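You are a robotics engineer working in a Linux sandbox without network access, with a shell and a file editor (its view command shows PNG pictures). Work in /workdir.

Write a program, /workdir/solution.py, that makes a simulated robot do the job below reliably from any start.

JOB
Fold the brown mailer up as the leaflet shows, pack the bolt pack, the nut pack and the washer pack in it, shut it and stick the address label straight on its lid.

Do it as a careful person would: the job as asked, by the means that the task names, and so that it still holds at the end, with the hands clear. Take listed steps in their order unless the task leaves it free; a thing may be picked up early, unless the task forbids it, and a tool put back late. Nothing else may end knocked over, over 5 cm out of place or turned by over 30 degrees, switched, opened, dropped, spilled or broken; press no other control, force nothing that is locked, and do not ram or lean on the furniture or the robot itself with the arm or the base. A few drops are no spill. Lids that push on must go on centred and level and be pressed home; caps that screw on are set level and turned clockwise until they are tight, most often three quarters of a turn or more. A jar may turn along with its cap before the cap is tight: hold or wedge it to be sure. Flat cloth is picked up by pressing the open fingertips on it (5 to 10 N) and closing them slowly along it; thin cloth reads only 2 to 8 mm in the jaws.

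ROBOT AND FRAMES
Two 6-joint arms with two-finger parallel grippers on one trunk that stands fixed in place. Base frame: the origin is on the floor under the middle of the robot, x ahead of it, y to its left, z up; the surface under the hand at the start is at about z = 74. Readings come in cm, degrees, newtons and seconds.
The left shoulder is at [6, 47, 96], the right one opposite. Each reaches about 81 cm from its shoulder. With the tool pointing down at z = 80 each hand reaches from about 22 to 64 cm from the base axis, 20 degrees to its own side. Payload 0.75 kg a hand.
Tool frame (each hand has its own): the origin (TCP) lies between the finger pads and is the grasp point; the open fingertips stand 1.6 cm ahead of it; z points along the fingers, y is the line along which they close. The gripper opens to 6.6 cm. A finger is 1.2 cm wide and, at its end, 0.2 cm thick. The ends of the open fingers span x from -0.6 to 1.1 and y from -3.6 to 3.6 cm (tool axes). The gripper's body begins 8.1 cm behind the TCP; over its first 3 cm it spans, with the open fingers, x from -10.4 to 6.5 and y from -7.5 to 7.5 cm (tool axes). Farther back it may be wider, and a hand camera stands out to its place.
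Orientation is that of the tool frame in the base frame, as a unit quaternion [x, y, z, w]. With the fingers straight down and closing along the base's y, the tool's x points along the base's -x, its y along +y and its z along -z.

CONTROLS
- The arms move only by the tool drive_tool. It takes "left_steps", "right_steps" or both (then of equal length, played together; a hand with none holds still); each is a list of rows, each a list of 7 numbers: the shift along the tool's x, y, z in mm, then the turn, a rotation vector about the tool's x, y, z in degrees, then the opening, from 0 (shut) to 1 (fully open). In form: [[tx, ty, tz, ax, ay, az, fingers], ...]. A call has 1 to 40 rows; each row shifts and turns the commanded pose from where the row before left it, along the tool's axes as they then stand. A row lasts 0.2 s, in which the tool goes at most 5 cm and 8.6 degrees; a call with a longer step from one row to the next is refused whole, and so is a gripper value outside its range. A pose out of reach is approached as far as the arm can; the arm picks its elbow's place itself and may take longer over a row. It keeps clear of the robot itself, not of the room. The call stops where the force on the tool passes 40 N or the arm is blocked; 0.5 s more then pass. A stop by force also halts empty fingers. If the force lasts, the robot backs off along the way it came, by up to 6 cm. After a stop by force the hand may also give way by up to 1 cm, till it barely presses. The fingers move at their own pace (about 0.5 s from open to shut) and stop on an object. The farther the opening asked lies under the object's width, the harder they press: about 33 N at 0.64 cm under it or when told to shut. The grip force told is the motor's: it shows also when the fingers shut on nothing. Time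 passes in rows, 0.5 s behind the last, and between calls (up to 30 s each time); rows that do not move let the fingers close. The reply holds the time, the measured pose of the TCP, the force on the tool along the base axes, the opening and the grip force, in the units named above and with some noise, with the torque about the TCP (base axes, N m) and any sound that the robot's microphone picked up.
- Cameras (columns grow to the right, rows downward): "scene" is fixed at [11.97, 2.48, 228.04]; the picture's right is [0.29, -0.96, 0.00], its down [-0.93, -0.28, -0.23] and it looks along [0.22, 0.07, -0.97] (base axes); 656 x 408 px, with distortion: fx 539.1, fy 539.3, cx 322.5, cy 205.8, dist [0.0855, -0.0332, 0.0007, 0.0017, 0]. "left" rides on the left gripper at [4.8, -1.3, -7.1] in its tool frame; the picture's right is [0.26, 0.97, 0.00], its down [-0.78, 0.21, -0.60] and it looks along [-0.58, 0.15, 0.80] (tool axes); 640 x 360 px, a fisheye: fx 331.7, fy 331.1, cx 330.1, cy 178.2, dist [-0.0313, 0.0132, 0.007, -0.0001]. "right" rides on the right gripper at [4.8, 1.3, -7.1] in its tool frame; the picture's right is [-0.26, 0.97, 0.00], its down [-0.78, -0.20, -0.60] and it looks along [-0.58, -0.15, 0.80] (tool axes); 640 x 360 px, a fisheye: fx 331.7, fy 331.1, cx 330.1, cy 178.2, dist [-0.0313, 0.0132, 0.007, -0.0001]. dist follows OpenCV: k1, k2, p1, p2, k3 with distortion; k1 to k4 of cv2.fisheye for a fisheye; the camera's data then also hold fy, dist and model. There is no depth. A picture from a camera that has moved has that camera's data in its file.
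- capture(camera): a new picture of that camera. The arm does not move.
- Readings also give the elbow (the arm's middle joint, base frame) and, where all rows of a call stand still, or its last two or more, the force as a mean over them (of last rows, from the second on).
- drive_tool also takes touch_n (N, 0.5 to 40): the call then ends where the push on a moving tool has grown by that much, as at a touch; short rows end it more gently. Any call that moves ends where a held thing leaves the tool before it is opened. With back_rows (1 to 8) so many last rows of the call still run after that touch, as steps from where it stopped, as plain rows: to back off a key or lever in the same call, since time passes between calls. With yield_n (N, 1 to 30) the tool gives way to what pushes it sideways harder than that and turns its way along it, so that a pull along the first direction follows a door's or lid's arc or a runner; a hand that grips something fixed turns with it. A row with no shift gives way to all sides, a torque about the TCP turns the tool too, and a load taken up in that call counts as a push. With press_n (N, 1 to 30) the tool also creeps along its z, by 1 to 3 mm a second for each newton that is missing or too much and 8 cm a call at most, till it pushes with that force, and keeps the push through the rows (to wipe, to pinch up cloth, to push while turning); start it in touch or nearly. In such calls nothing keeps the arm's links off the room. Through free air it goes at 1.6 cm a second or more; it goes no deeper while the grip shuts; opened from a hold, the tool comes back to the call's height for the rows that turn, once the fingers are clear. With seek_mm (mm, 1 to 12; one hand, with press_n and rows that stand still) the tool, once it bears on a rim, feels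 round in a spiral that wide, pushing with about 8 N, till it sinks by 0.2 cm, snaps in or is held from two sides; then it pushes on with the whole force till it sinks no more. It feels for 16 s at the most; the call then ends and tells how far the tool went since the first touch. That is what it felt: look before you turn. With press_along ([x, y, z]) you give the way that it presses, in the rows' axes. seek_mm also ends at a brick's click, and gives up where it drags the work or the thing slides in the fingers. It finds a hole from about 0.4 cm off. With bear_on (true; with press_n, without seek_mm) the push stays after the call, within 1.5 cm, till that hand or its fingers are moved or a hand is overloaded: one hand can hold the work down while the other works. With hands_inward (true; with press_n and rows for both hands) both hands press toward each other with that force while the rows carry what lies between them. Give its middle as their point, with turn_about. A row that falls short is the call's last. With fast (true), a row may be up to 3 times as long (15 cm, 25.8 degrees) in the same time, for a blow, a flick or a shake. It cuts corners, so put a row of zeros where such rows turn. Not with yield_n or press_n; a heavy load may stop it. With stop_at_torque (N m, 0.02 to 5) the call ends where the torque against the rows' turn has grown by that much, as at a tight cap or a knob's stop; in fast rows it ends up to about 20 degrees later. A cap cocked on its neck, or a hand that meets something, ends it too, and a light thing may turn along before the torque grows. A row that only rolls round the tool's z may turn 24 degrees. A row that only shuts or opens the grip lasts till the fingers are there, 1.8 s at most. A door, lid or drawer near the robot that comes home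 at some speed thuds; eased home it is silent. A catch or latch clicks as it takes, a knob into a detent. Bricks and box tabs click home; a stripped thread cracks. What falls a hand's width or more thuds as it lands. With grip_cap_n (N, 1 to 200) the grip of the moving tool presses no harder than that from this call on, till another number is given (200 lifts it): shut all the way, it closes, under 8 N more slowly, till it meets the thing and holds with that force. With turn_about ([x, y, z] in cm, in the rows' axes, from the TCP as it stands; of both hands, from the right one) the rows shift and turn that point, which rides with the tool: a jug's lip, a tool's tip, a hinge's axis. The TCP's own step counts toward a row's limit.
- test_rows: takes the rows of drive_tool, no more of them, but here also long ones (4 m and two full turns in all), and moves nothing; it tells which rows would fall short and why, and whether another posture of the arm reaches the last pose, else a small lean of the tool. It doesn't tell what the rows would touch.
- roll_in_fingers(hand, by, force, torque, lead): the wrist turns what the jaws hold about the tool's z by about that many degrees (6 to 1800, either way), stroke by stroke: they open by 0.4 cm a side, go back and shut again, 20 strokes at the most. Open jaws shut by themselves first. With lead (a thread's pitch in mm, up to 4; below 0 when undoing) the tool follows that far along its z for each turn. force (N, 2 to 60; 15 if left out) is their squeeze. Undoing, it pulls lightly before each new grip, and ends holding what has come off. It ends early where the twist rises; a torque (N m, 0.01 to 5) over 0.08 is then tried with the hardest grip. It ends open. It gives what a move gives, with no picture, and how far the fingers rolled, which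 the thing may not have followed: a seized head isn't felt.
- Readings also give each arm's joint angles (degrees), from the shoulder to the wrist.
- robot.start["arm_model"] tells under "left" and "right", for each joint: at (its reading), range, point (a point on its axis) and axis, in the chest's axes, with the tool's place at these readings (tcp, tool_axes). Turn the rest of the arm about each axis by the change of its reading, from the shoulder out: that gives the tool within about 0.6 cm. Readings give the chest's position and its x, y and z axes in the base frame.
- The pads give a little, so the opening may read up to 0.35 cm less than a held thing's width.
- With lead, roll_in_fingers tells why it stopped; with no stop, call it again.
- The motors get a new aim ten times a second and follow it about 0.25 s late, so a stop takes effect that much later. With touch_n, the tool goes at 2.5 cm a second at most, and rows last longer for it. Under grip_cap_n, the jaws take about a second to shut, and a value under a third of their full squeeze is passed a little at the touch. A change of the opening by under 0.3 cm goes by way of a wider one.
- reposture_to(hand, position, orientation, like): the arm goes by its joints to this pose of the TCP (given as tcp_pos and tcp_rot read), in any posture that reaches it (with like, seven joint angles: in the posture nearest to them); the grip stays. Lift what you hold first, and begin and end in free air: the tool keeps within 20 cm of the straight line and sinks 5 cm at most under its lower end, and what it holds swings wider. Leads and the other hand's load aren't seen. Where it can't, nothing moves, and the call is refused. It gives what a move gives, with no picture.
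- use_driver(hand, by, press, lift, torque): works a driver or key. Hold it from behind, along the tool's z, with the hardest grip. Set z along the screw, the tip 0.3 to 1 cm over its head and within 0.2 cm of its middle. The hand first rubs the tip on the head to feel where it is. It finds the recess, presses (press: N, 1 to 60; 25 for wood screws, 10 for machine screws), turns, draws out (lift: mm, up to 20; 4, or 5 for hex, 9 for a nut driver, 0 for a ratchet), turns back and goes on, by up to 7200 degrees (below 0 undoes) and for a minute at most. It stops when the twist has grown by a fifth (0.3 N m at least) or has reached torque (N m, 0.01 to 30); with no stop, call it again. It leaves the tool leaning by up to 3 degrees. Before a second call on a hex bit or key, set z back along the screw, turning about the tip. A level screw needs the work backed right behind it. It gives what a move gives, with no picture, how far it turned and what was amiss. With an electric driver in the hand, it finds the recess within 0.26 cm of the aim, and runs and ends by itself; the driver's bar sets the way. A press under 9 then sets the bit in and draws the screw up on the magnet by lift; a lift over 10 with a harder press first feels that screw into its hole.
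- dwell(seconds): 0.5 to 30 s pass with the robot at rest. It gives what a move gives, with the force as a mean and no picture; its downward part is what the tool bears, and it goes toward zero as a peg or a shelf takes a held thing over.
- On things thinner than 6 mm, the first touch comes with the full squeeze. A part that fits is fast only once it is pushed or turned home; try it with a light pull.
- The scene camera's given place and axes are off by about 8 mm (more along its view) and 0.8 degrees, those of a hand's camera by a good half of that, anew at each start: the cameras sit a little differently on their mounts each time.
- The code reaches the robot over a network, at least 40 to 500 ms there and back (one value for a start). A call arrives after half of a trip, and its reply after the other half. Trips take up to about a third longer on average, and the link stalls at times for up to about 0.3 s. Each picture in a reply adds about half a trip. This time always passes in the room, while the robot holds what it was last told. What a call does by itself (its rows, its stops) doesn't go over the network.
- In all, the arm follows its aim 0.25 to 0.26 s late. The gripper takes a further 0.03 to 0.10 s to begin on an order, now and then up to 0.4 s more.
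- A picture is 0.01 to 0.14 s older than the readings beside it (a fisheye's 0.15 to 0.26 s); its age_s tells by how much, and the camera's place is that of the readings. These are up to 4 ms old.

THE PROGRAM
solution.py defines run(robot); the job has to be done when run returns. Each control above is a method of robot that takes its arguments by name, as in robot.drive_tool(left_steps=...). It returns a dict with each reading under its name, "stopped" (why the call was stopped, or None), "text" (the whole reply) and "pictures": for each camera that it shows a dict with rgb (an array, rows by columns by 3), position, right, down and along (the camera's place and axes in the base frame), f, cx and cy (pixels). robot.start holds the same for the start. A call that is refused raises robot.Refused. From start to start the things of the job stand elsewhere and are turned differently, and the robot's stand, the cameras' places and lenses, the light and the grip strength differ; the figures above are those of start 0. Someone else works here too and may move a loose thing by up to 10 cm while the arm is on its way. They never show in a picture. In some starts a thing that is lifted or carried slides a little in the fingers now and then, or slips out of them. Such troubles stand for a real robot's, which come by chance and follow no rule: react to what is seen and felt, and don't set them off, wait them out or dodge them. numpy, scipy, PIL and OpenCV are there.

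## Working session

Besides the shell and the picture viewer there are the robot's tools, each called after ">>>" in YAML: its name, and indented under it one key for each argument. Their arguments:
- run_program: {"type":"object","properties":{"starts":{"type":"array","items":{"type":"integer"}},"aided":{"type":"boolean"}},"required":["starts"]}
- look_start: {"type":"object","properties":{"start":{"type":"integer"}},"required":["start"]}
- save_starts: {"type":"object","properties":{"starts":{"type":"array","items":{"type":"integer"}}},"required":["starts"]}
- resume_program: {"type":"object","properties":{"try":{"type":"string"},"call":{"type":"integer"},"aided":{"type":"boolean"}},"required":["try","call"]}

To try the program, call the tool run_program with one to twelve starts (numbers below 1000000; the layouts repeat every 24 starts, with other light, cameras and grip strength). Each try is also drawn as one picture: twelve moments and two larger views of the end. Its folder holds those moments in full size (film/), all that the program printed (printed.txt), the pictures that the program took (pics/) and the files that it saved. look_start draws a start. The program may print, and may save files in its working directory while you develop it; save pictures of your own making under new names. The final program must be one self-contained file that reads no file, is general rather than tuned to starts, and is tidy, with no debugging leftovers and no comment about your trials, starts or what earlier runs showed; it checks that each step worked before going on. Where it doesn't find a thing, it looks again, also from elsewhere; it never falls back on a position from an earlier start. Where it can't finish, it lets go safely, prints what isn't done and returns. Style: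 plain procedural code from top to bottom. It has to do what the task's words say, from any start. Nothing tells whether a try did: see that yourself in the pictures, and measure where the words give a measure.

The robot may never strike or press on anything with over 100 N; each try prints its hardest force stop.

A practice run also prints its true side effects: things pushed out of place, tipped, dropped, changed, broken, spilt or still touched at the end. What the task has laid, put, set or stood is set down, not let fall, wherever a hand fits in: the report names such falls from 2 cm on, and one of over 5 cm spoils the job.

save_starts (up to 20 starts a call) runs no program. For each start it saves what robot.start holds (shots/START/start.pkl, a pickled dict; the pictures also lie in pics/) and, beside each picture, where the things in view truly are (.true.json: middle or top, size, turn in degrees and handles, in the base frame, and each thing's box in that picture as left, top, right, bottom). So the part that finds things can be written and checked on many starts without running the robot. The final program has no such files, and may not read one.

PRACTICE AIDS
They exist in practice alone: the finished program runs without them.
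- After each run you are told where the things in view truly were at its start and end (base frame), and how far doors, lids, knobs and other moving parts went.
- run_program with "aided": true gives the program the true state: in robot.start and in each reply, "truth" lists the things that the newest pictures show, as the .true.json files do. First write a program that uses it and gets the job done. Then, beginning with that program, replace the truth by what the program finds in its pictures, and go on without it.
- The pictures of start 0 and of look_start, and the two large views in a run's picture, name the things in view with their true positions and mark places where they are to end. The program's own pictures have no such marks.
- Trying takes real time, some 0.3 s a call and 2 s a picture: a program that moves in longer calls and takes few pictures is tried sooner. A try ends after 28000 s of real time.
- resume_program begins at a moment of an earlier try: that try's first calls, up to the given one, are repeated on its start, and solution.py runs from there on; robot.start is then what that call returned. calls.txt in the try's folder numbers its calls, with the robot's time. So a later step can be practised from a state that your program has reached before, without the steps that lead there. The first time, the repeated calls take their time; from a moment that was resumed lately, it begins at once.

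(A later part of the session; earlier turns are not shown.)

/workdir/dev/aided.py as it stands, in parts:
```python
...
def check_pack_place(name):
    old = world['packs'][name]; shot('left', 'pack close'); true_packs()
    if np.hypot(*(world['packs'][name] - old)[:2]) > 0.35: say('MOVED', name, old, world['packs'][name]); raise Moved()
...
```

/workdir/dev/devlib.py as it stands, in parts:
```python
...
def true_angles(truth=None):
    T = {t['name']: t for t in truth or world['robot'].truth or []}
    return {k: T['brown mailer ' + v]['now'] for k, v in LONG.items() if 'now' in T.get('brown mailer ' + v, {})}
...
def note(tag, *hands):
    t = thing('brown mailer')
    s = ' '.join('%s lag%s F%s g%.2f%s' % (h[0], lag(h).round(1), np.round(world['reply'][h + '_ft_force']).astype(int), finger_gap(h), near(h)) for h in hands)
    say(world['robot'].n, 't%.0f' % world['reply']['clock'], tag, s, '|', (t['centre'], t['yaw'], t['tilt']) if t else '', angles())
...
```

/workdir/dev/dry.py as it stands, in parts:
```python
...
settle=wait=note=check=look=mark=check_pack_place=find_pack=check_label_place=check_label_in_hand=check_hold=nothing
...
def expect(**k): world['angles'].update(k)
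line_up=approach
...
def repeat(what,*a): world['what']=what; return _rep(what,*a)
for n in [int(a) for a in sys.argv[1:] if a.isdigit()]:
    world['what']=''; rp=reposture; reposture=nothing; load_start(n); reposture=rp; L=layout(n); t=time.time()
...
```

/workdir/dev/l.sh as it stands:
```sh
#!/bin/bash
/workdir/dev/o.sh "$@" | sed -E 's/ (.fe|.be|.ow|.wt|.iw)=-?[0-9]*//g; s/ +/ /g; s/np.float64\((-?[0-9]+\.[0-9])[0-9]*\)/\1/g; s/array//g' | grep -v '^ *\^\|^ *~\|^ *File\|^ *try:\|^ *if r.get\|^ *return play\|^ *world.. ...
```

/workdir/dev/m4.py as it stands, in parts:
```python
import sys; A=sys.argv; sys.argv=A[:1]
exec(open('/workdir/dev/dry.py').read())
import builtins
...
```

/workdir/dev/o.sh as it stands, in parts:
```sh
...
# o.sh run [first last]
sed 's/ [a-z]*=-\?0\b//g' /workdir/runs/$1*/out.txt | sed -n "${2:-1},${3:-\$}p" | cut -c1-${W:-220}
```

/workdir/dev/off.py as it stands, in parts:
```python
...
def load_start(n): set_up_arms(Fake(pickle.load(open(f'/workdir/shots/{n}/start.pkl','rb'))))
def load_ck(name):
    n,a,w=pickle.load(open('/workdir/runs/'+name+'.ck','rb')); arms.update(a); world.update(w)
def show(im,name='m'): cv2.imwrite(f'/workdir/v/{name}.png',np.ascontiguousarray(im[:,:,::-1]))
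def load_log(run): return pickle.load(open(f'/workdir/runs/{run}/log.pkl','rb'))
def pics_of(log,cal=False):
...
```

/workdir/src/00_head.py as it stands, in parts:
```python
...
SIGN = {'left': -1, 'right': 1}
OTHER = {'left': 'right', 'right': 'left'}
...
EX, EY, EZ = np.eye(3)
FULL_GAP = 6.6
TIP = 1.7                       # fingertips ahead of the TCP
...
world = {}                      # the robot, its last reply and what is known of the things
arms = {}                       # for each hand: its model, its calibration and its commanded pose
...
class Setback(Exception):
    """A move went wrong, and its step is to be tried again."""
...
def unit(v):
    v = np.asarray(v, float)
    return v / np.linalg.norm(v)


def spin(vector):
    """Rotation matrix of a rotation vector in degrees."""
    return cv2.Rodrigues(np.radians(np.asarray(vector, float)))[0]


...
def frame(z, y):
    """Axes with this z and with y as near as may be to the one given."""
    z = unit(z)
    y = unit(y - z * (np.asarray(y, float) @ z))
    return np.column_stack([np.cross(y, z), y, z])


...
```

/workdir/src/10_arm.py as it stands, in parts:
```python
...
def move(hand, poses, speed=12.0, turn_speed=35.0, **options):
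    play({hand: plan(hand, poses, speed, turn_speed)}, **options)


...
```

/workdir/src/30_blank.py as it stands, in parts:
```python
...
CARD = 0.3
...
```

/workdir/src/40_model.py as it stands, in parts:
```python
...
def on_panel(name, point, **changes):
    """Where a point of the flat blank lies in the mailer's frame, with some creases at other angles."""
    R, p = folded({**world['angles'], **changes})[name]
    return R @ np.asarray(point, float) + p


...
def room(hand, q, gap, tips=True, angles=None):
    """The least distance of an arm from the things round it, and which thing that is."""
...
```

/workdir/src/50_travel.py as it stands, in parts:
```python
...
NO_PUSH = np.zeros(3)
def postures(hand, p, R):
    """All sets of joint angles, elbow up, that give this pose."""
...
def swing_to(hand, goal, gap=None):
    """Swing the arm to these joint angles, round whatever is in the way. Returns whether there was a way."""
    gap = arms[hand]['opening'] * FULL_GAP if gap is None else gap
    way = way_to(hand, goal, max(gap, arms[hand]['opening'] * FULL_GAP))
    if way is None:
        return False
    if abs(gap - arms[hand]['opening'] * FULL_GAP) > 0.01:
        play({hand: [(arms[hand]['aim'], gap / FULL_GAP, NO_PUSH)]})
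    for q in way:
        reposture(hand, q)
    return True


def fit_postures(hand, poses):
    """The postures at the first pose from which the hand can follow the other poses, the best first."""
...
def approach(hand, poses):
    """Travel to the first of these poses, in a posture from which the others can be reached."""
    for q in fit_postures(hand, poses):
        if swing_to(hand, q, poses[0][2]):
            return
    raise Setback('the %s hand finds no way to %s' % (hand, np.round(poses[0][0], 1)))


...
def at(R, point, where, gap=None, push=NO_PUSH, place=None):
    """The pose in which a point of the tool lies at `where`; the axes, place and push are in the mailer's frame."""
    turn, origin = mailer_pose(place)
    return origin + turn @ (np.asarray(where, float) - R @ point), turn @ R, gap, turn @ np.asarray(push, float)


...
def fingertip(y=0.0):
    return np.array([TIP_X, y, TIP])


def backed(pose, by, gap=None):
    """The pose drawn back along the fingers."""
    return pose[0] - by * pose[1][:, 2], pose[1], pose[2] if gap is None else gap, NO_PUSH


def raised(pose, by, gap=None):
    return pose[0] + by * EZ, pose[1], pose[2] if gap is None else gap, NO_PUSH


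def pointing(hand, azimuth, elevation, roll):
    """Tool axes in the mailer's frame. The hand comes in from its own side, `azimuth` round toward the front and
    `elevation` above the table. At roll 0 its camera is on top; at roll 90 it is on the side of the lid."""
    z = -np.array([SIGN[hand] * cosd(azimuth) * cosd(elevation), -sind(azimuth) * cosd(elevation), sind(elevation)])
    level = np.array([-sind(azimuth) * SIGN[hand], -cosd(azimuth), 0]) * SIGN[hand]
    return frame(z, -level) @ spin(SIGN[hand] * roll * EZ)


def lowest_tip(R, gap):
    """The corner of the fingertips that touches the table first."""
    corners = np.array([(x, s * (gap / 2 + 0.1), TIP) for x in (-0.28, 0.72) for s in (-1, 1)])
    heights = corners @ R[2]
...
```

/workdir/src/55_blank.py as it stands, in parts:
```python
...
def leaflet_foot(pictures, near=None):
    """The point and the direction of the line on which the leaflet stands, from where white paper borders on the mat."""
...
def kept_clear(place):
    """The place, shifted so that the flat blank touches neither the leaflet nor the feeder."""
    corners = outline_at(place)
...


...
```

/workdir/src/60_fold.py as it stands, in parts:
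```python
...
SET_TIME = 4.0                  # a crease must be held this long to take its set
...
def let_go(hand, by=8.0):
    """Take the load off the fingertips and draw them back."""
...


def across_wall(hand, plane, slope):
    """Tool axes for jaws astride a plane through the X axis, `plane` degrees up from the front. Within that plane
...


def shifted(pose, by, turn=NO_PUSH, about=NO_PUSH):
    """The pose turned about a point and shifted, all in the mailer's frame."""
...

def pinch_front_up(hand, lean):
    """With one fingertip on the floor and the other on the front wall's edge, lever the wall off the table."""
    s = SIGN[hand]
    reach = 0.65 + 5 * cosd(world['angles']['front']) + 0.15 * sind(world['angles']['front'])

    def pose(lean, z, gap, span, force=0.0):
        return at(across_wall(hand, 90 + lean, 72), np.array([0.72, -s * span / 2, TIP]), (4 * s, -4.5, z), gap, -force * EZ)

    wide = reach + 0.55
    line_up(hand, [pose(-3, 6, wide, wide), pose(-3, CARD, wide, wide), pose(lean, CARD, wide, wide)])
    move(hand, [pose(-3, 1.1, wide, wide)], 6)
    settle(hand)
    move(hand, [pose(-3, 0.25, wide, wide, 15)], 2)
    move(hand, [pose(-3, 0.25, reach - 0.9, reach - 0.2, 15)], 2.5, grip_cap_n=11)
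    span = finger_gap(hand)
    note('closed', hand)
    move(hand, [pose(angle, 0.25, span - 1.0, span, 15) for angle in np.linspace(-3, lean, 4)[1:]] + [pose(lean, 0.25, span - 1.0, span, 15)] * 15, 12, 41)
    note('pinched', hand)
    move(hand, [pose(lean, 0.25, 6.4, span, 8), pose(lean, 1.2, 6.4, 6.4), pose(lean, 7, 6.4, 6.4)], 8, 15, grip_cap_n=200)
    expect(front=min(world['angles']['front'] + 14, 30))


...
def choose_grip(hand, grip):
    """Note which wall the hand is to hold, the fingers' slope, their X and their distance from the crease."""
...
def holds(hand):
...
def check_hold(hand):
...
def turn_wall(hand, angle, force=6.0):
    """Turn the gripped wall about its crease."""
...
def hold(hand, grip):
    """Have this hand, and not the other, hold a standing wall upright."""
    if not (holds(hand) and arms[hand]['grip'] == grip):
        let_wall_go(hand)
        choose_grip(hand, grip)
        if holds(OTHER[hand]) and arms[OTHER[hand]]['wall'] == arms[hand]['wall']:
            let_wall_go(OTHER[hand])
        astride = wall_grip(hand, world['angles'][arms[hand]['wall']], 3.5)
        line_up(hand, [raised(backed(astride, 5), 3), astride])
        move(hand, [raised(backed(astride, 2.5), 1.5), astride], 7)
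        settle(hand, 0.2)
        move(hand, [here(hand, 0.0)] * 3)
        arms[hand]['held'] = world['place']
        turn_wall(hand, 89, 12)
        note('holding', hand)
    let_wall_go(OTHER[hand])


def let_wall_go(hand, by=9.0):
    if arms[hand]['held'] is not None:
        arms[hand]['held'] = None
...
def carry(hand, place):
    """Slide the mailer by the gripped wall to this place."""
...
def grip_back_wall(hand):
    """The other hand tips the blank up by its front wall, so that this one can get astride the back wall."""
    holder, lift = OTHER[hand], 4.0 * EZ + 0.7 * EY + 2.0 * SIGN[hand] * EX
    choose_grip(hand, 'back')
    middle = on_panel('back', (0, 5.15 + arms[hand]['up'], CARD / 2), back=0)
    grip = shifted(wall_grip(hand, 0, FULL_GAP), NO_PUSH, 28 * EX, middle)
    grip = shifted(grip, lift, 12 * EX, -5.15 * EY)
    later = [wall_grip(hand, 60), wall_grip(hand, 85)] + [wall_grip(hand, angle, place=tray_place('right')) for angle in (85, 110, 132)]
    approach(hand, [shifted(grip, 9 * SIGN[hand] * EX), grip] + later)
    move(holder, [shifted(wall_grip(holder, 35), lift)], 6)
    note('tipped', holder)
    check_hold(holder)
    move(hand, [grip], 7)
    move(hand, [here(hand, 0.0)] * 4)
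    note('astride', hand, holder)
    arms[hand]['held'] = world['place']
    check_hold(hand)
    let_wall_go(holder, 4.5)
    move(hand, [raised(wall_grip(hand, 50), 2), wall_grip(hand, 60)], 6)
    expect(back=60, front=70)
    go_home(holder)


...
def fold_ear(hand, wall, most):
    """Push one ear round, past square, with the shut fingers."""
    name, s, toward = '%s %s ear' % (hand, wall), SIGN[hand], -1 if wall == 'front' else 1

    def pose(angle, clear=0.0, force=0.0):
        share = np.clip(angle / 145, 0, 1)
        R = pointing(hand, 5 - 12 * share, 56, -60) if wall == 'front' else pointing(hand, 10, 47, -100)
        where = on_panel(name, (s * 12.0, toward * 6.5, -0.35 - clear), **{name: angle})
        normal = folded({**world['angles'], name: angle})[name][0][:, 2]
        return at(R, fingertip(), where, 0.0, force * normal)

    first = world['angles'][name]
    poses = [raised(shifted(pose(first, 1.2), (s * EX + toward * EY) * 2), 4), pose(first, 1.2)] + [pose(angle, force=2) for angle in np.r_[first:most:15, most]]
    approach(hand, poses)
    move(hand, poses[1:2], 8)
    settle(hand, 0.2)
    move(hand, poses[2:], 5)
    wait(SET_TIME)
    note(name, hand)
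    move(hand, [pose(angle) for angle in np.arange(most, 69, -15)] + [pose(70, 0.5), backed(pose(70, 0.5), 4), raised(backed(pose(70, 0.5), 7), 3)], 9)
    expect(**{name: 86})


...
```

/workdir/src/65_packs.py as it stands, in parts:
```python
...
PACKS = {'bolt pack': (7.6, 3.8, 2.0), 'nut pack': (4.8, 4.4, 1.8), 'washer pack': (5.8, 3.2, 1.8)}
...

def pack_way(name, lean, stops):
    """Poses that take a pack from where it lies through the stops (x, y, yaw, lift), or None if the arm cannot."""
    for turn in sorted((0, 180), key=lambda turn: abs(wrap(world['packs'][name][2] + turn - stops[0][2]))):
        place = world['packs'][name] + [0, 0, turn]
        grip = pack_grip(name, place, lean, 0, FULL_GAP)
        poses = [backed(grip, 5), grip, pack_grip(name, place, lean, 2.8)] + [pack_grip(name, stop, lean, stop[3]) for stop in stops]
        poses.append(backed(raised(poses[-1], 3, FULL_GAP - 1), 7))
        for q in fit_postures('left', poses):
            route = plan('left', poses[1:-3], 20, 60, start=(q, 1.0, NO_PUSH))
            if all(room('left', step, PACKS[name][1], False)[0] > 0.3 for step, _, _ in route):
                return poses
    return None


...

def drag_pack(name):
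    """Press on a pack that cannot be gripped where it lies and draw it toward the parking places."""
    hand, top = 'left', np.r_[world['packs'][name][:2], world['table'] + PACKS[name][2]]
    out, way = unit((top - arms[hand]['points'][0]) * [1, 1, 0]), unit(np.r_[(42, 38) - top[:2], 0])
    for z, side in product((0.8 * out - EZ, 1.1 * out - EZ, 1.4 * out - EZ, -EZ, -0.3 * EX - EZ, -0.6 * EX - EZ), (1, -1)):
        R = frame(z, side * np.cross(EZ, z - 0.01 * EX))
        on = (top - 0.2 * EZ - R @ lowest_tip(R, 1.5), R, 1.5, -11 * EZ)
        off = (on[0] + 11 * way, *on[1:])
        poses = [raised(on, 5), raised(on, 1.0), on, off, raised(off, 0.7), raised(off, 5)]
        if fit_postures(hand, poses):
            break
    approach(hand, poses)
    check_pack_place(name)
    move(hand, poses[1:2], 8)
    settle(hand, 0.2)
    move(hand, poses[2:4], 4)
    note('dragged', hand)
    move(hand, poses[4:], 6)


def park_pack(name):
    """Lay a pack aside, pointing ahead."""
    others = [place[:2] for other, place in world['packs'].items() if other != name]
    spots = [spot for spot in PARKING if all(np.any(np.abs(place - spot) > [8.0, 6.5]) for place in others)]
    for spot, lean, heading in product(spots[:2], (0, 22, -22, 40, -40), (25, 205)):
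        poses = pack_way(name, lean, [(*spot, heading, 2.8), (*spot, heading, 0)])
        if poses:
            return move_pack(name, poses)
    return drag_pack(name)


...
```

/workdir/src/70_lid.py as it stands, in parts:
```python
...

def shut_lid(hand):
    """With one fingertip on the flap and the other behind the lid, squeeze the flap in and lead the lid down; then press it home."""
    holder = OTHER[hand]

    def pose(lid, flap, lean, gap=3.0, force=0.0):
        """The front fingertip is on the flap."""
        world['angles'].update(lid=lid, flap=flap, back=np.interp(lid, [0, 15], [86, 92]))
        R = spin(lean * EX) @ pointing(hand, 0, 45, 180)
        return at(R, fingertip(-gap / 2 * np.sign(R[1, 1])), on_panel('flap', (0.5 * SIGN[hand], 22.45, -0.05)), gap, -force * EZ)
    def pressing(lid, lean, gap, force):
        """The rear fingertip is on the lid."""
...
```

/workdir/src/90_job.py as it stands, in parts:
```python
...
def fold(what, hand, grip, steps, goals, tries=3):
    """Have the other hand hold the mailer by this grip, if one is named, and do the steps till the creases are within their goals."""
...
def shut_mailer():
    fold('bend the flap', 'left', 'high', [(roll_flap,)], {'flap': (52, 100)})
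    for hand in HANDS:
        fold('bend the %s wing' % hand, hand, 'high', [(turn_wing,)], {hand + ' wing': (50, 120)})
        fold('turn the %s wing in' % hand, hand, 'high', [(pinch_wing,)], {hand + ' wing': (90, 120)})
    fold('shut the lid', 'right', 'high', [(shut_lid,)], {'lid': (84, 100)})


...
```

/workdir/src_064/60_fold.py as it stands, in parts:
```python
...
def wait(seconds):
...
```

View /workdir/v/m.png

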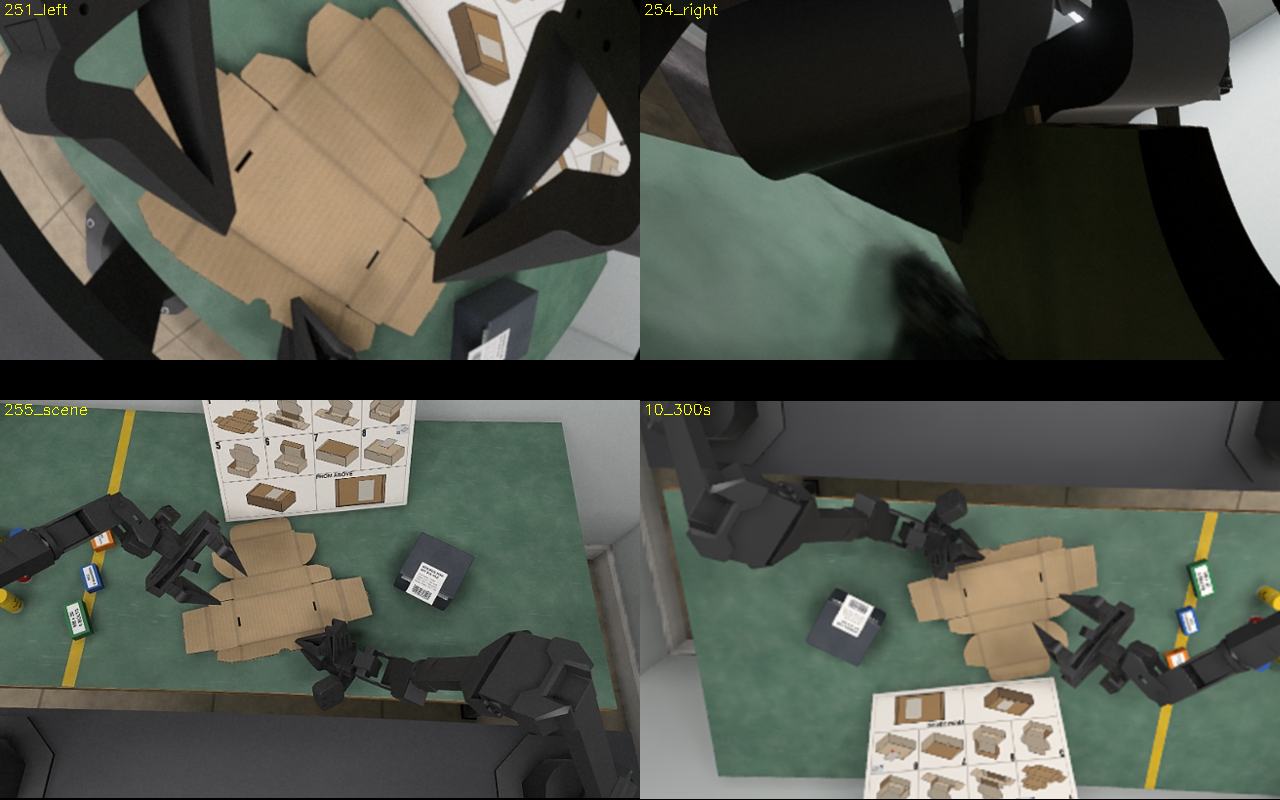

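```bash
cd /workdir; grep "tipped\|astride l" runs/0[3-6]*/out.txt | sed -E 's/runs\///; s/\/out.txt//; s/ [a-z]*=-?0\b//g; s/ (.fe|.be|.ow|.wt|.iw)=-?[0-9]*//g; s/lag\[[^]]*\]//g; s/ +/ /g' | cut -c1-170 | tail -24; for s in 3 9 5; do grep "set r\|closed\|pinched r\|seen.*front" runs/068_start$s/out.txt | sed -E 's/ [a-z]*=-?0\b//g; s/ +/ /g' | cut -c1-150 | head -9; echo; done; python3 - <<'E'
exec(open('/workdir/dev/off.py').read())
log=load_log('068_start9')
for l in log:
    if l['n'] in (192,193,199,201,202,203,204,211): 
        T={t['name']:t for t in l['r'].get('truth') or []}
        print(l['n'],l['name'],T.get('brown mailer'), T.get('brown mailer front wall',{}).get('now'))
print(log[-1]['world']['leaflet'])
P=pics_of(log)
print(leaflet_foot([p for p in P if p['camera']=='scene'][:1]))
E
```

```text
068_start3:161 t238 tipped r F[3 2 4] g0.21 | ([33.7, 0.7, 79.3], -67.0, 14) fw=50
068_start3:163 t242 astride l F[-4 2 3] g0.27 r F[2 1 0] g0.23 | ([33.9, 0.5, 78.6], -68.0, 11) fw=48 bw=24 l=1 llw=1
068_start9:201 t272 tipped r F[2 1 4] g0.18 | ([38.9, 2.1, 77.4], -76.0, 6) fw=30
068_start9:203 t276 astride l F[-7 4 5] g0.00 r F[2 0 3] g0.18 | ([38.9, 2.0, 77.4], -76.0, 6) fw=30 bw=-1 l=-1
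068_start9:212 t288 tipped r F[1 0 2] g0.18 | ([38.8, 2.0, 77.2], -76.0, 6) fw=30
068_start9:214 t292 astride l F[-7 1 4] g0.00 r F[0 0 2] g0.18 | ([38.7, 1.9, 77.2], -76.0, 6) fw=30 bw=-1 l=-1
068_start9:223 t305 tipped r F[-1 -1 1] g0.18 | ([38.7, 2.0, 77.1], -75.0, 5) fw=30
068_start9:225 t309 astride l F[-6 3 4] g0.00 r F[ 0 -2 0] g0.18 | ([38.7, 2.0, 77.1], -75.0, 5) fw=30 bw=-1 l=-1
113 t160 closed r lag[-0.2 -0.2 0.2] F[ -6 -10 29] g5.55 | ([33.6, -2.4, 74.1], -68.0, 0)
117 t167 pinched r lag[-0.2 0. -0.2] F[-1 -1 18] g4.26 | ([33.8, -2.1, 74.2], -68.0, 0) fw=17
 seen [ 34.9 -1.56 -66.88] {'front': 17}
133 t186 closed r lag[-0.1 -0.1 0.2] F[ -8 -13 25] g5.19 | ([34.1, -1.8, 74.1], -67.0, 0) fw=17 low=1 row=1
134 t191 pinched r lag[-0.3 -0.1 0.1] F[-1 -1 20] g4.39 | ([34.2, -1.7, 74.1], -67.0, 0) fw=63 low=1 row=1
 seen [ 35. -1.46 -66.88] {'front': 32}
152 t224 set r lag[-0.3 0. 0.1] F[-9 -6 13] g0.23 | ([34.2, -1.4, 74.1], -67.0, 0) fw=133 lbe=1
 seen [ 34.92 -1.16 -66.98] {'front': 82}
 seen [ 44.49 3.52 -89.06] {'front': 88}

153 t198 closed r lag[-0.6 -0.2 0.1] F[ -8 -10 25] g5.68 | ([37.7, -1.3, 74.1], -75.0, 0)
154 t202 pinched r lag[-0.1 -0. -0.2] F[-3 0 15] g4.55 | ([37.9, -1.1, 74.1], -76.0, 0) fw=11
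 seen [ 37.96 -1.01 -76.74] {'front': 11}
172 t222 closed r lag[-0.4 -0.3 0.1] F[-11 -13 24] g5.52 | ([38.0, -0.8, 74.2], -76.0, 0) fw=11 rbe=1 row=1
173 t227 pinched r lag[-0.4 -0.1 -0.1] F[-3 -2 17] g4.66 | ([38.3, -0.5, 74.1], -76.0, 0) fw=56 rbe=1 row=1
 seen [ 38.46 -0.4 -76.75] {'front': 28}
192 t258 set r lag[-0.4 0.1 -0.1] F[-9 -4 10] g0.18 | ([38.6, 0.1, 74.1], -76.0, 0) fw=132 lbe=1 rbe=1
 seen [ 38.46 -0.19 -76.81] {'front': 82}

146 t201 closed r lag[-0.3 -0.2 -0. ] F[ -8 -10 24] g5.47 | ([39.8, -0.2, 74.1], -84.0, 0)
147 t206 pinched r lag[ 0.2 -0. -0.3] F[-4 -1 16] g4.32 | ([40.1, 0.1, 74.1], -84.0, 0) fw=10
 seen [ 41.07 0.91 -83.18] {'front': 10}
163 t224 closed r lag[-0.3 -0. -0. ] F[-8 -9 24] g5.52 | ([40.4, 0.3, 74.1], -84.0, 0) fw=10 rbe=1 row=1
 seen [ 41.25 1.01 -82.59] {'front': 10}
 seen [ 41.25 1.01 -82.59] {'front': 10}
 seen [ 41.25 1.01 -82.59] {'front': 10}

192 dwell {'name': 'brown mailer', 'centre': [38.6, 0.1, 74.1], 'size': [17.1, 10.3, 0.3], 'yaw': -76.0, 'tilt': 0, 'foot_top_z': [74.0, 74.3]} 132.3
193 drive_tool {'name': 'brown mailer', 'centre': [38.7, 0.0, 74.1], 'size': [17.1, 10.3, 0.3], 'yaw': -76.0, 'tilt': 0, 'foot_top_z': [74.0, 74.3]} 81.8
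199 capture {'name': 'brown mailer', 'centre': [38.7, 0.0, 74.1], 'size': [17.1, 10.3, 0.3], 'yaw': -76.0, 'tilt': 0, 'foot_top_z': [74.0, 74.3]} 81.7
201 drive_tool {'name': 'brown mailer', 'centre': [38.9, 2.1, 77.4], 'size': [17.1, 10.3, 0.3], 'yaw': -76.0, 'tilt': 6, 'foot_top_z': [76.7, 78.1]} 29.9
202 drive_tool {'name': 'brown mailer', 'centre': [38.9, 2.0, 77.4], 'size': [17.1, 10.3, 0.3], 'yaw': -76.0, 'tilt': 6, 'foot_top_z': [76.7, 78.1]} 29.8
203 drive_tool {'name': 'brown mailer', 'centre': [38.9, 2.0, 77.4], 'size': [17.1, 10.3, 0.3], 'yaw': -76.0, 'tilt': 6, 'foot_top_z': [76.7, 78.0]} 29.8
204 drive_tool {'name': 'brown mailer', 'centre': [38.9, 2.0, 77.3], 'size': [17.1, 10.3, 0.3], 'yaw': -76.0, 'tilt': 6, 'foot_top_z': [76.6, 78.0]} 29.8
211 reposture_to {'name': 'brown mailer', 'centre': [38.8, 2.0, 77.2], 'size': [17.1, 10.3, 0.3], 'yaw': -76.0, 'tilt': 6, 'foot_top_z': [76.5, 77.9]} 29.9
(array([63.92, -2.13, 74.01]), np.float64(8.0))Traceback (most recent call last):
  File "<stdin>", line 8, in <module>
  File "<string>", line 19, in pics_of
  File "lib", line 144, in read_joints
  File "lib", line 100, in chain
KeyError: 'left'
```

```bash
cd /workdir; python3 - <<'E'
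exec(open('/workdir/dev/off.py').read())
load_start(3)
log=load_log('068_start3')
for l in log:
    if 505<=l['n']<=575 and l['name']!='capture':
        T={t['name']:t for t in l['r'].get('truth') or []}
        m=T.get('brown mailer',{}); A=true_angles(l['r'].get('truth')) if T else {}
        if l['name']=='drive_tool' : print(l['n'],l['name'][:5],[k[0] for k in l['k'] if 'steps' in k],m.get('centre'),m.get('yaw'),m.get('tilt'),{k:round(A[k]) for k in ('front','back','lid','flap') if k in A},np.round(l['r']['right_ft_force']),l['r']['right_finger_gap'],l['r']['left_finger_gap'])
P=pics_of(log); S=[p for p in P if p['n']>500 and p['camera']!='scene' and p['n']<600]
print([(p['n'],p['camera']) for p in S])
ims=[p['rgb'] for p in S if p['n'] in (521,522,523,524,525) or p['n']>560][:6]
show(np.vstack([np.hstack(ims[i:i+2]) for i in range(0,len(ims)//2*2,2)]))
E
```

```text
505 drive ['r'] [42.7, 0.9, 74.1] -90.0 0 {'front': 88, 'back': 85, 'lid': -1} [ 3. -0.  3.] 3.76 0.27
507 drive ['r'] [42.7, 0.9, 74.1] -90.0 0 {'front': 88, 'lid': -1, 'flap': 63} [-13. -10.   1.] 3.76 0.27
508 drive ['r'] [42.7, 0.9, 74.1] -90.0 0 {'front': 88, 'lid': -1, 'flap': 63} [-10.  -9.   1.] 3.76 0.27
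509 drive ['r'] [42.7, 0.9, 74.1] -90.0 0 {'front': 88, 'lid': 30, 'flap': 110} [7. 4. 4.] 3.02 0.27
510 drive ['l'] [42.6, 0.9, 74.1] -90.0 0 {'front': 88, 'lid': 30, 'flap': 116} [2. 1. 2.] 2.79 0.27
513 drive ['l'] [42.3, 0.9, 74.1] -91.0 0 {'front': 85, 'lid': 26, 'flap': 108} [2. 1. 5.] 4.05 0.25
514 drive ['l'] [42.1, 1.0, 74.1] -94.0 0 {'front': 85, 'back': 92, 'lid': 27, 'flap': 119} [-0. -2.  3.] 3.02 2.55
515 drive ['r'] [42.1, 1.0, 74.1] -94.0 0 {'front': 85, 'back': 92, 'lid': 72, 'flap': 122} [1. 2. 5.] 3.1 2.55
516 drive ['r'] [41.4, 0.7, 74.1] -96.0 0 {'front': 84, 'back': 92, 'lid': 80, 'flap': 95} [-3. -8. 22.] 5.68 2.55
518 drive ['r'] [40.1, 0.0, 74.1] -95.0 0 {'front': 84, 'lid': 65, 'flap': 97} [ 5.  7. -6.] 5.76 2.55
519 drive ['r'] [40.1, 0.0, 74.1] -95.0 0 {'front': 84, 'lid': 65, 'flap': 97} [ 7.  6. -4.] 6.55 2.55
526 drive ['l'] [40.1, 0.0, 74.1] -95.0 0 {'lid': 65, 'flap': 97} [ 3.  6. -4.] 6.55 3.46
530 drive ['l'] [41.7, -3.9, 74.1] -91.0 0 {'front': 84, 'back': 92, 'lid': 85, 'flap': 93} [ 3.  4. -4.] 6.55 3.42
531 drive ['l'] [41.8, -4.0, 74.1] -91.0 0 {'front': 84, 'back': 91, 'lid': 86, 'flap': 92} [ 2.  4. -3.] 6.55 3.46
532 drive ['l'] [41.8, -4.0, 74.1] -91.0 0 {'front': 85, 'back': 91, 'lid': 86, 'flap': 92} [ 3.  4. -3.] 6.55 3.48
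533 drive ['l'] [41.8, -4.0, 74.1] -91.0 0 {'front': 85, 'back': 91, 'lid': 86, 'flap': 92} [ 3.  4. -3.] 6.55 3.46
534 drive ['l'] [41.7, -4.2, 74.8] -92.0 7 {'front': 85, 'back': 92, 'lid': 85, 'flap': 93} [ 3.  4. -3.] 6.55 0.23
535 drive ['l'] [41.3, -4.3, 74.1] -93.0 0 {'front': 85, 'back': 92, 'lid': 85, 'flap': 93} [-0. -2. -0.] 6.55 0.21
545 drive ['r'] [41.2, -4.3, 74.1] -93.0 0 {'front': 85, 'back': 92, 'lid': 85, 'flap': 93} [-0.  2. -3.] 2.56 0.21
549 drive ['r'] [41.2, -4.3, 74.1] -93.0 0 {'front': 85, 'back': 92, 'lid': 85, 'flap': 93} [0. 2. 3.] 2.56 0.19
550 drive ['r'] [41.2, -4.2, 74.1] -93.0 0 {'front': 85, 'back': 92, 'lid': 85, 'flap': 93} [ 0.  2. -5.] 2.56 0.19
551 drive ['r'] [41.2, -4.2, 74.1] -93.0 0 {'front': 85, 'back': 92, 'lid': 85, 'flap': 93} [-4. -4.  2.] 2.56 0.19
552 drive ['r'] [41.2, -4.2, 74.1] -93.0 0 {'front': 85, 'back': 92, 'lid': 85, 'flap': 93} [-1. -3.  2.] 2.56 0.19
553 drive ['r'] [41.2, -4.2, 74.1] -93.0 0 {'front': 85, 'back': 92, 'lid': 85, 'flap': 93} [ 2.  4. -5.] 2.56 0.19
554 drive ['r'] [41.1, -4.2, 74.1] -93.0 0 {'front': 85, 'back': 92, 'lid': 85, 'flap': 93} [1. 1. 3.] 2.56 0.19
555 drive ['r'] [41.1, -4.2, 74.1] -93.0 0 {'front': 85, 'back': 92, 'lid': 85, 'flap': 93} [-2.  0. -6.] 0.02 0.21
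556 drive ['r'] [41.1, -4.2, 74.1] -93.0 0 {'front': 85, 'back': 92, 'lid': 85, 'flap': 93} [-2. -0. -5.] 0.02 0.21
559 drive ['l'] [42.7, -5.1, 74.1] -100.0 0 {'front': 85, 'back': 91, 'lid': 85, 'flap': 93} [-0. -0. -5.] 0.02 6.59
566 drive ['r'] None None None {'front': 85, 'back': 91, 'lid': 85, 'flap': 93} [-0. -4.  3.] 0.02 6.59
567 drive ['r'] None None None {'front': 85, 'back': 91, 'lid': 85, 'flap': 93} [1. 3. 3.] 0.02 6.59
568 drive ['r'] None None None {'front': 85, 'back': 91, 'lid': 85, 'flap': 93} [-2. -8.  3.] 0.02 6.59
573 drive ['r'] [42.6, -5.2, 74.1] -100.0 0 {'front': 85, 'back': 91, 'lid': 90, 'flap': 90} [-2. -9.  6.] 0.02 6.59
574 drive ['l'] [42.6, -5.2, 74.1] -100.0 0 {'front': 85, 'back': 91, 'lid': 90, 'flap': 89} [-3. -8.  5.] 0.02 0.0
[(501, 'right'), (503, 'left'), (522, 'right'), (524, 'left'), (529, 'left'), (538, 'right'), (540, 'left'), (544, 'right'), (548, 'right'), (558, 'right'), (564, 'left'), (570, 'left'), (572, 'right'), (589, 'left'), (591, 'right')]
```

View /workdir/v/m.png

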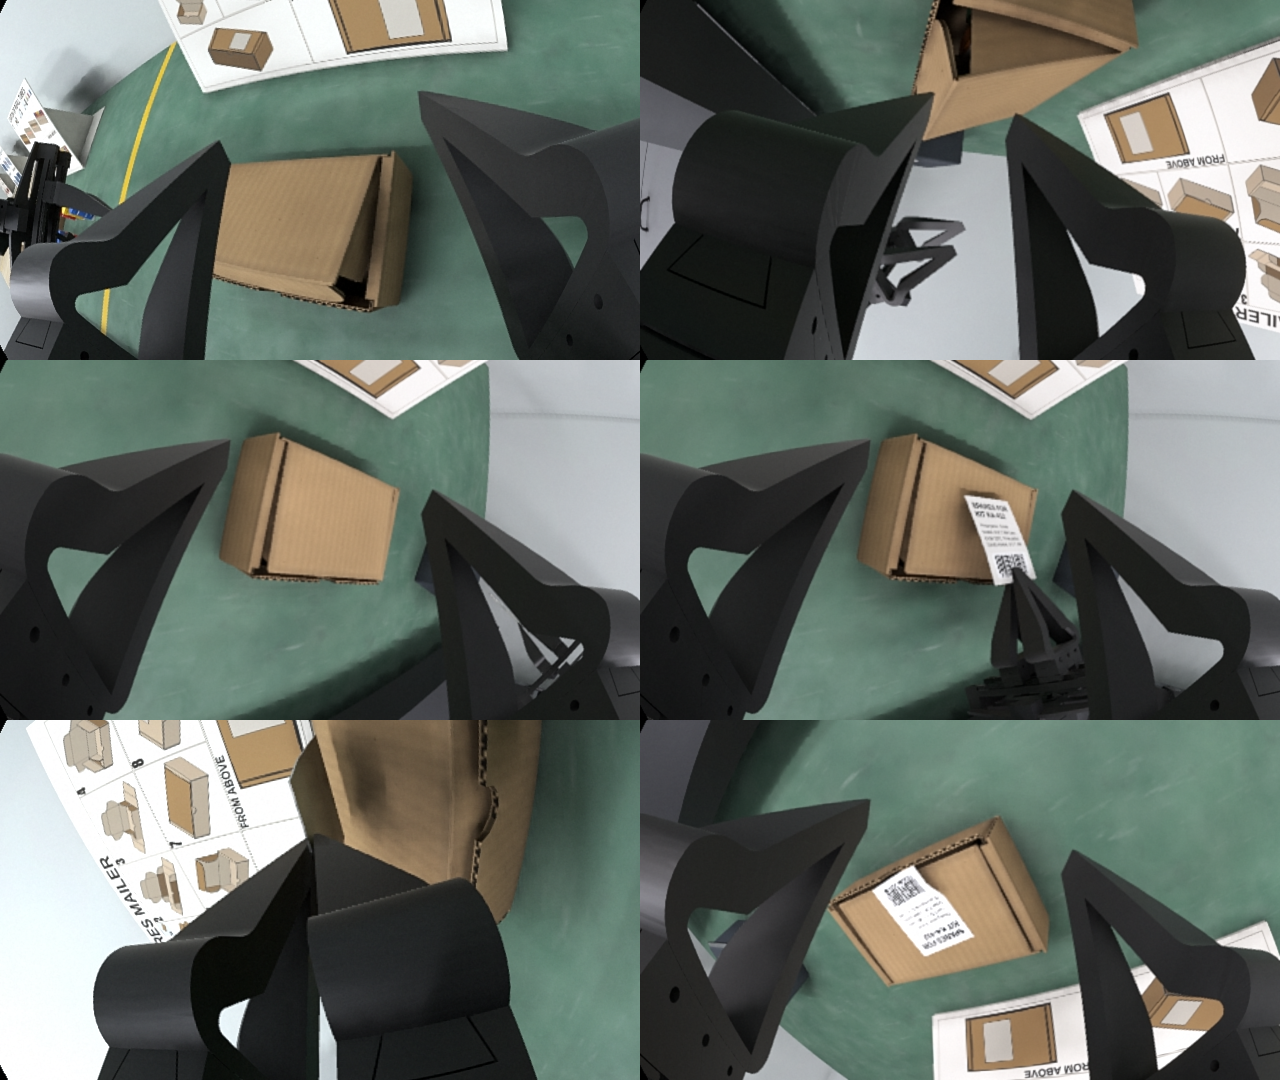

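```bash
cd /workdir; cat > dev/m8.py <<'E'
exec(open('/workdir/dev/off.py').read())
load_start(5); load_ck('068_start5/slide_the_blank_to_its_place')
print(arms['right']['limits'].T, arms['right']['offsets'])
def pose(lean,z,gap,span,slope,X): return at(across_wall('right',90+lean,slope),np.array([0.72,-span/2,TIP]),(X,-4.5,z),gap)
for place in ([40.5,0.3,-84],[41.3,1,-82.6],[42.5,1.5,-90],[41.5,0.3,-90],[40.5,-1,-90],[34.5,-2.5,-55],[36,-1,-55],[38.5,0,-75]):
    world['place']=np.array(place,float); out=[]
    for slope,X in ((72,4),(66,4),(60,4),(72,6),(66,6)):
        qs=postures('right',*pose(42,.25,4.5,5.5,slope,X)[:2]); 
        P=[pose(-3,6,6.2,6.2,slope,X),pose(-3,.3,6.2,6.2,slope,X),pose(42,.3,6.2,6.2,slope,X)]
        out.append((len(fit_postures('right',P)),qs[0].round().astype(int).tolist() if qs else None, round(room('right',qs[0],5.5,False)[0],1) if qs else None))
    print(place,*out,sep='\n   ')
E
python3 dev/m8.py
```

```text
[[-175. -104.    2. -175. -105. -175.]
 [ 175.   70.  178.  175.  126.  175.]] [ 0.68  0.17 -0.17 -0.8  -2.29  1.66]
[40.5, 0.3, -84]
   (2, [42, 65, 47, 38, 92, -55], np.float64(1.2))
   (2, [40, 62, 56, 43, 86, -59], np.float64(1.1))
   (2, [39, 59, 63, 48, 81, -64], np.float64(1.0))
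   (2, [40, 62, 54, 38, 91, -58], np.float64(1.2))
   (2, [38, 59, 61, 42, 85, -62], np.float64(1.1))
[41.3, 1, -82.6]
   (0, None, None)
   (2, [40, 65, 49, 42, 90, -57], np.float64(1.1))
   (2, [39, 62, 57, 47, 84, -62], np.float64(1.0))
   (2, [40, 66, 46, 37, 95, -56], np.float64(1.2))
   (2, [38, 62, 54, 42, 89, -61], np.float64(1.1))
[42.5, 1.5, -90]
   (2, None, None)
   (2, [40, 64, 52, 45, 84, -54], np.float64(1.1))
   (2, [39, 60, 60, 50, 78, -59], np.float64(1.0))
   (2, [40, 64, 49, 40, 89, -52], np.float64(1.2))
   (2, [38, 61, 58, 45, 83, -57], np.float64(1.1))
[41.5, 0.3, -90]
   (2, [41, 64, 51, 41, 88, -52], np.float64(1.2))
   (2, [40, 60, 59, 45, 81, -57], np.float64(1.1))
   (2, [38, 57, 67, 51, 76, -62], np.float64(1.0))
   (2, [39, 60, 57, 40, 86, -55], np.float64(1.2))
   (2, [38, 57, 65, 45, 80, -60], np.float64(1.1))
[40.5, -1, -90]
   (2, [41, 60, 59, 41, 85, -55], np.float64(1.2))
   (2, [39, 57, 66, 46, 79, -60], np.float64(1.1))
   (2, [38, 55, 73, 51, 74, -65], np.float64(1.0))
   (2, [39, 57, 65, 40, 83, -58], np.float64(1.2))
   (2, [38, 55, 71, 45, 78, -63], np.float64(1.1))
[34.5, -2.5, -55]
   (2, [45, 65, 49, 25, 104, -75], np.float64(1.2))
   (2, [43, 63, 53, 30, 101, -77], np.float64(1.1))
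   (2, [41, 62, 57, 34, 98, -79], np.float64(1.0))
   (2, [43, 64, 51, 24, 104, -77], np.float64(1.2))
   (2, [41, 62, 54, 29, 101, -79], np.float64(1.1))
[36, -1, -55]
   (0, None, None)
   (1, None, None)
   (2, [41, 67, 46, 35, 103, -75], np.float64(1.0))
   (0, None, None)
   (1, None, None)
[38.5, 0, -75]
   (2, [43, 66, 46, 35, 97, -60], np.float64(1.2))
   (2, [41, 63, 54, 39, 92, -64], np.float64(1.1))
   (2, [40, 60, 60, 44, 87, -68], np.float64(1.0))
   (2, [41, 63, 51, 34, 96, -63], np.float64(1.2))
   (2, [39, 61, 58, 38, 91, -66], np.float64(1.1))
```

```bash
cd /workdir; python3 - <<'E'
import re
def sub(f,a,b,n=1):
    s=open(f).read(); assert s.count(a)>=1,(f,a); open(f,'w').write(s.replace(a,b) if n==0 else s.replace(a,b,n))
F='src/60_fold.py'
sub(F,'''        return at(across_wall(hand, 90 + lean, 72), np.array([0.72, -s * span / 2, TIP]), (4 * s, -4.5, z), gap, -force * EZ)

    wide = reach + 0.55
    line_up(''','''        return at(across_wall(hand, 90 + lean, slope), np.array([0.72, -s * span / 2, TIP]), (4.5 * s, -4.5, z), gap, -force * EZ)

    wide = reach + 0.55
    for slope in (72, 68, 64, 60, 56):
        if fit_postures(hand, [pose(lean + 3, CARD, wide, FULL_GAP)]):
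            break
    line_up(''')
sub(F,'''    move(hand, [pose(lean, 0.25, 6.4, span, 8), pose(lean, 1.2, 6.4, 6.4), pose(lean, 7, 6.4, 6.4)], 8, 15, grip_cap_n=200)''',
'''    move(hand, [pose(lean, 0.25, 5.4, 5.4, 8), pose(lean, 0.3, 6.4, 6.4, 4), pose(lean, 1.2, 6.4, 6.4), pose(lean, 7, 6.4, 6.4)], 8, 15, grip_cap_n=200)''')
sub(F,'''    holder, lift = OTHER[hand], 4.0 * EZ + 0.7 * EY + 2.0 * SIGN[hand] * EX
    choose_grip(hand, 'back')
''','''    holder, lift = OTHER[hand], 4.0 * EZ + 0.2 * EY + 2.0 * SIGN[hand] * EX
    if kept_clear(world['place'])[0] < world['place'][0] - 0.2:
        carry(holder, kept_clear(world['place']))
    choose_grip(hand, 'back')
''')
sub(F,'''    arms[hand]['held'] = world['place']
    check_hold(hand)
    let_wall_go(holder, 4.5)''','''    arms[hand]['held'] = world['place']
    if not holds(hand):
        arms[hand]['held'] = None
        move(hand, [grip] * 3 + [shifted(grip, 9 * SIGN[hand] * EX)], 7)
        turn_wall(holder, 85)
        carry(holder, world['place'] - [0.7, 0, 0])
        raise Setback('the fingers missed the back wall')
    let_wall_go(holder, 4.5)''')
F='src/50_travel.py'
sub(F,'''    gap = arms[hand]['opening'] * FULL_GAP if gap is None else gap
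    way =''','''    let_wall_go(hand)
    gap = arms[hand]['opening'] * FULL_GAP if gap is None else gap
    way =''')
F='src/65_packs.py'
sub(F,'''def pack_way(name, lean, stops):
    """Poses that take a pack from where it lies through the stops (x, y, yaw, lift), or None if the arm cannot."""
    for turn in sorted((0, 180), key''','''def pack_way(name, lean, stops, askew=0):
    """Poses that take a pack from where it lies through the stops (x, y, yaw, lift), or None if the arm cannot.

    Jaws that come down askew turn the pack as they shut."""
    for turn in sorted((askew, askew + 180), key''')
s=open(F).read(); a=s.index('def drag_pack'); b=s.index('    approach(hand, poses)\n    check_pack_place(name)\n    move(hand, poses[1:2], 8)')
s=s[:a]+'''def drag_pack(name):
    """Draw a pack that cannot be gripped where it lies toward the parking places: from behind if there is room, else by its top."""
    hand, (x, y, yaw) = 'left', world['packs'][name]
    middle = np.array([x, y, world['table']])
    out, way = unit((middle - arms[hand]['points'][0]) * [1, 1, 0]), unit([42 - x, 38 - y, 0])
    extent = np.abs(spin(-yaw * EZ) @ way) @ PACKS[name] / 2
    behind, top = (middle - (extent + 1.7) * way + 0.8 * EZ, NO_PUSH), (middle + (PACKS[name][2] - 0.2) * EZ, -11 * EZ)
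    slants = [-EZ, -0.3 * way - EZ, -0.55 * way - EZ, 0.55 * out - EZ, 0.8 * out - EZ, 1.1 * out - EZ, -0.3 * EX - EZ, -0.6 * EX - EZ]
    for (spot, push), z, side in product((behind, top), slants, (1, -1)):
        R = frame(z, side * np.cross(EZ, z - 0.01 * way))
        on = (spot - R @ lowest_tip(R, 1.5), R, 1.5, push)
        off = (on[0] + 11 * way, *on[1:])
        poses = [raised(on, 6), raised(on, 2.4 if spot is behind[0] else 1.0), on, off, raised(off, 2.4), raised(off, 6)]
        if fit_postures(hand, poses):
            break
'''+s[b:]
s=s.replace('''    for spot, lean, heading in product(spots[:2], (0, 22, -22, 40, -40), (25, 205)):
        poses = pack_way(name, lean, [(*spot, heading, 2.8), (*spot, heading, 0)])''','''    for askew, spot, lean, heading in product((0, -18, 18), spots[:2], (0, 22, -22, 40, -40), (25, 205)):
        poses = pack_way(name, lean, [(*spot, heading, 2.8), (*spot, heading, 0)], askew)''')
open(F,'w').write(s)
F='src/70_lid.py'
s=open(F).read(); a=s.index('def shut_lid')
s=s[:a]+'''def on_lid(hand, lid, lean, gap, force=0.0):
    """The pose in which the rear fingertip lies on the lid when that is at this angle."""
    R = spin(lean * EX) @ pointing(hand, 0, 45, 180)
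    where = on_panel('lid', (0.5 * SIGN[hand], 17.85, -0.15), lid=lid, back=92)
    return at(R, fingertip(gap / 2 * np.sign(R[1, 1])), where, gap, -force * EZ)


def press_home(hand, poses):
    move(hand, poses, 3)
    note('home', hand)
    wait(SET_TIME)
    let_go(hand)
    expect(lid=92, flap=88, back=89, front=86)


def lead_lid_down(hand):
    """With one fingertip on the flap and the other behind the lid, squeeze the flap in and lead the lid down; then press it home."""
    holder, lid = OTHER[hand], world['angles']['lid']

    def pose(lid, flap, gap=3.0, force=0.0):
        """The front fingertip is on the flap."""
        R = spin(max(-3, lid - 36) * EX) @ pointing(hand, 0, 45, 180)
        where = on_panel('flap', (0.5 * SIGN[hand], 22.45, -0.05), lid=lid, flap=flap, back=np.interp(lid, [0, 15], [86, 92]))
        return at(R, fingertip(-gap / 2 * np.sign(R[1, 1])), where, gap, -force * EZ)

    first = raised(pose(lid, world['angles']['flap'], 3.8), 1.0)
    held = [pose(max(angle, lid + 2), flap, gap, 1) for angle, flap, gap in ((12, 72, 3.8), (22, 86, 3.8), (27, 98, 3.4), (31, 108, 3.1))]
    free = [pose(angle, 108, force=2) for angle in (44, 53, 60, 65, 70) if angle > lid + 4]
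    home = [on_lid(hand, *step) for step in ((72, 14, 3.8, 3), (76, 8, 5.8, 4), (84, 7, 5.8, 6), (90, 7, 5.8, 9), (91, 7, 5.8, 11))]
    line_up(hand, [backed(first, 6), first] + held + free + home)
    move(hand, [first], 8)
    settle(hand, 0.2)
    move(hand, held, 4)
    note('lid', hand, holder)
    if holds(holder):
        turn_wall(holder, 85, 3)
        let_wall_go(holder)
    move(hand, free, 4)
    note('entered', hand)
    press_home(hand, home)


def shut_lid(hand):
    """Shut the lid; if its flap is in the tray already, it only needs pressing."""
    lid = world['angles']['lid']
    if lid < 20:
        hold(OTHER[hand], 'high')
    if lid < 58:
        return lead_lid_down(hand)
    poses = [on_lid(hand, angle, 7, 5.8, np.interp(angle, [70, 91], [2, 12])) for angle in np.linspace(min(lid, 88), 91, 5)]
    line_up(hand, [raised(poses[0], 5)] + poses)
    move(hand, [raised(poses[0], 1.2)], 6)
    settle(hand, 0.2)
    press_home(hand, poses)
'''
open(F,'w').write(s)
sub('src/90_job.py',"fold('shut the lid', 'right', 'high', [(shut_lid,)], {'lid': (84, 100)})","fold('shut the lid', 'right', None, [(shut_lid,)], {'lid': (87, 100)}, 4)")
s=open('dev/dry.py').read()
s=s.replace("for n in [int(a)","""DR=[a[2:] for a in sys.argv if a.startswith('-d')]
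if DR:
    DR=np.array(eval(DR[0]),float); _tp,_lp,_ct=tray_place,lid_place,clear_table
    def tray_place(s): return _tp(s)+DR
    def lid_place(): return _lp()+DR
    def clear_table(): _ct(); world['place']=world['place']+DR
for n in [int(a)""")
open('dev/dry.py','w').write(s)
E
(python3 dev/dry.py 0 3 8 > /tmp/d1.txt 2>&1 &  python3 dev/dry.py 9 16 6 > /tmp/d2.txt 2>&1; wait); cat /tmp/d1.txt /tmp/d2.txt | cut -c1-170
```

```text
START 0 leaflet 73 feeder -30 [ 46.  -15.7 -14. ] views [5, 5]
   first place [ 41.5   0.3 -90. ]
   stroke 10 10 [ 29.97 -11.87  76.14] [ 62.29 -19.63  76.14]
   NOT DONE lift the front wall
   pitch 25
   time 626 cpu 19
START 3 leaflet 58 feeder -29 [ 29.3   0.1 -87. ] views [5, 5]
   first place [ 33.   -2.1 -60. ]
   stroke 5 5 [28.6 16.9 76. ] [ 30.31 -16.3   76.  ]
   NOT DONE lift the front wall
   turn the right back ear in r swing_to LEAFLET 0.8
   turn the right back ear in r fold_ear LEAFLET 0.8
   pitch 66
   time 620 cpu 17
START 8 leaflet 74 feeder -33 [ 42.7 -12.   65. ] views [5, 5]
   drag bolt pack
   NOT DONE lay the bolt pack aside
   first place [ 41.5   0.3 -90. ]
   stroke 9 18 [32.27  3.11 76.14] [ 45.37 -24.54  76.14]
   NOT DONE slide the blank to its place
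   stroke 11 11 [37.99 13.34 76.14] [ 54.36 -12.51  76.14]
   NOT DONE lift the front wall
   pitch 25
   time 665 cpu 27
START 9 leaflet 62 feeder -22 [ 35.3  -9.4 -79. ] views [5, 5]
   first place [ 35.61  -1.67 -65.  ]
   stroke 5 5 [32.25  6.71 76.  ] [ 38.65 -25.57  76.  ]
   NOT DONE lift the front wall
   pitch 25
   time 627 cpu 16
START 16 leaflet 65 feeder -30 [  37.9   -5.6 -114. ] views [5, 5]
   first place [ 39.03  -0.5  -80.  ]
   stroke 6 6 [44.81  9.41 76.  ] [ 31.3  -20.61  76.  ]
   NOT DONE lift the front wall
   pitch 66
   time 609 cpu 19
START 6 leaflet 60 feeder -28 [ 40.5  -0.7 156. ] views [5, 5]
   first place [ 34.72  -2.1  -60.  ]
   stroke 11 17 [41.45  0.95 76.  ] [ 31.89 -20.2   76.14]
   NOT DONE slide the blank to its place
   stroke 8 8 [41.16 16.55 76.  ] [ 27.61 -13.45  76.  ]
   NOT DONE lift the front wall
   pitch 25
   time 650 cpu 21
```

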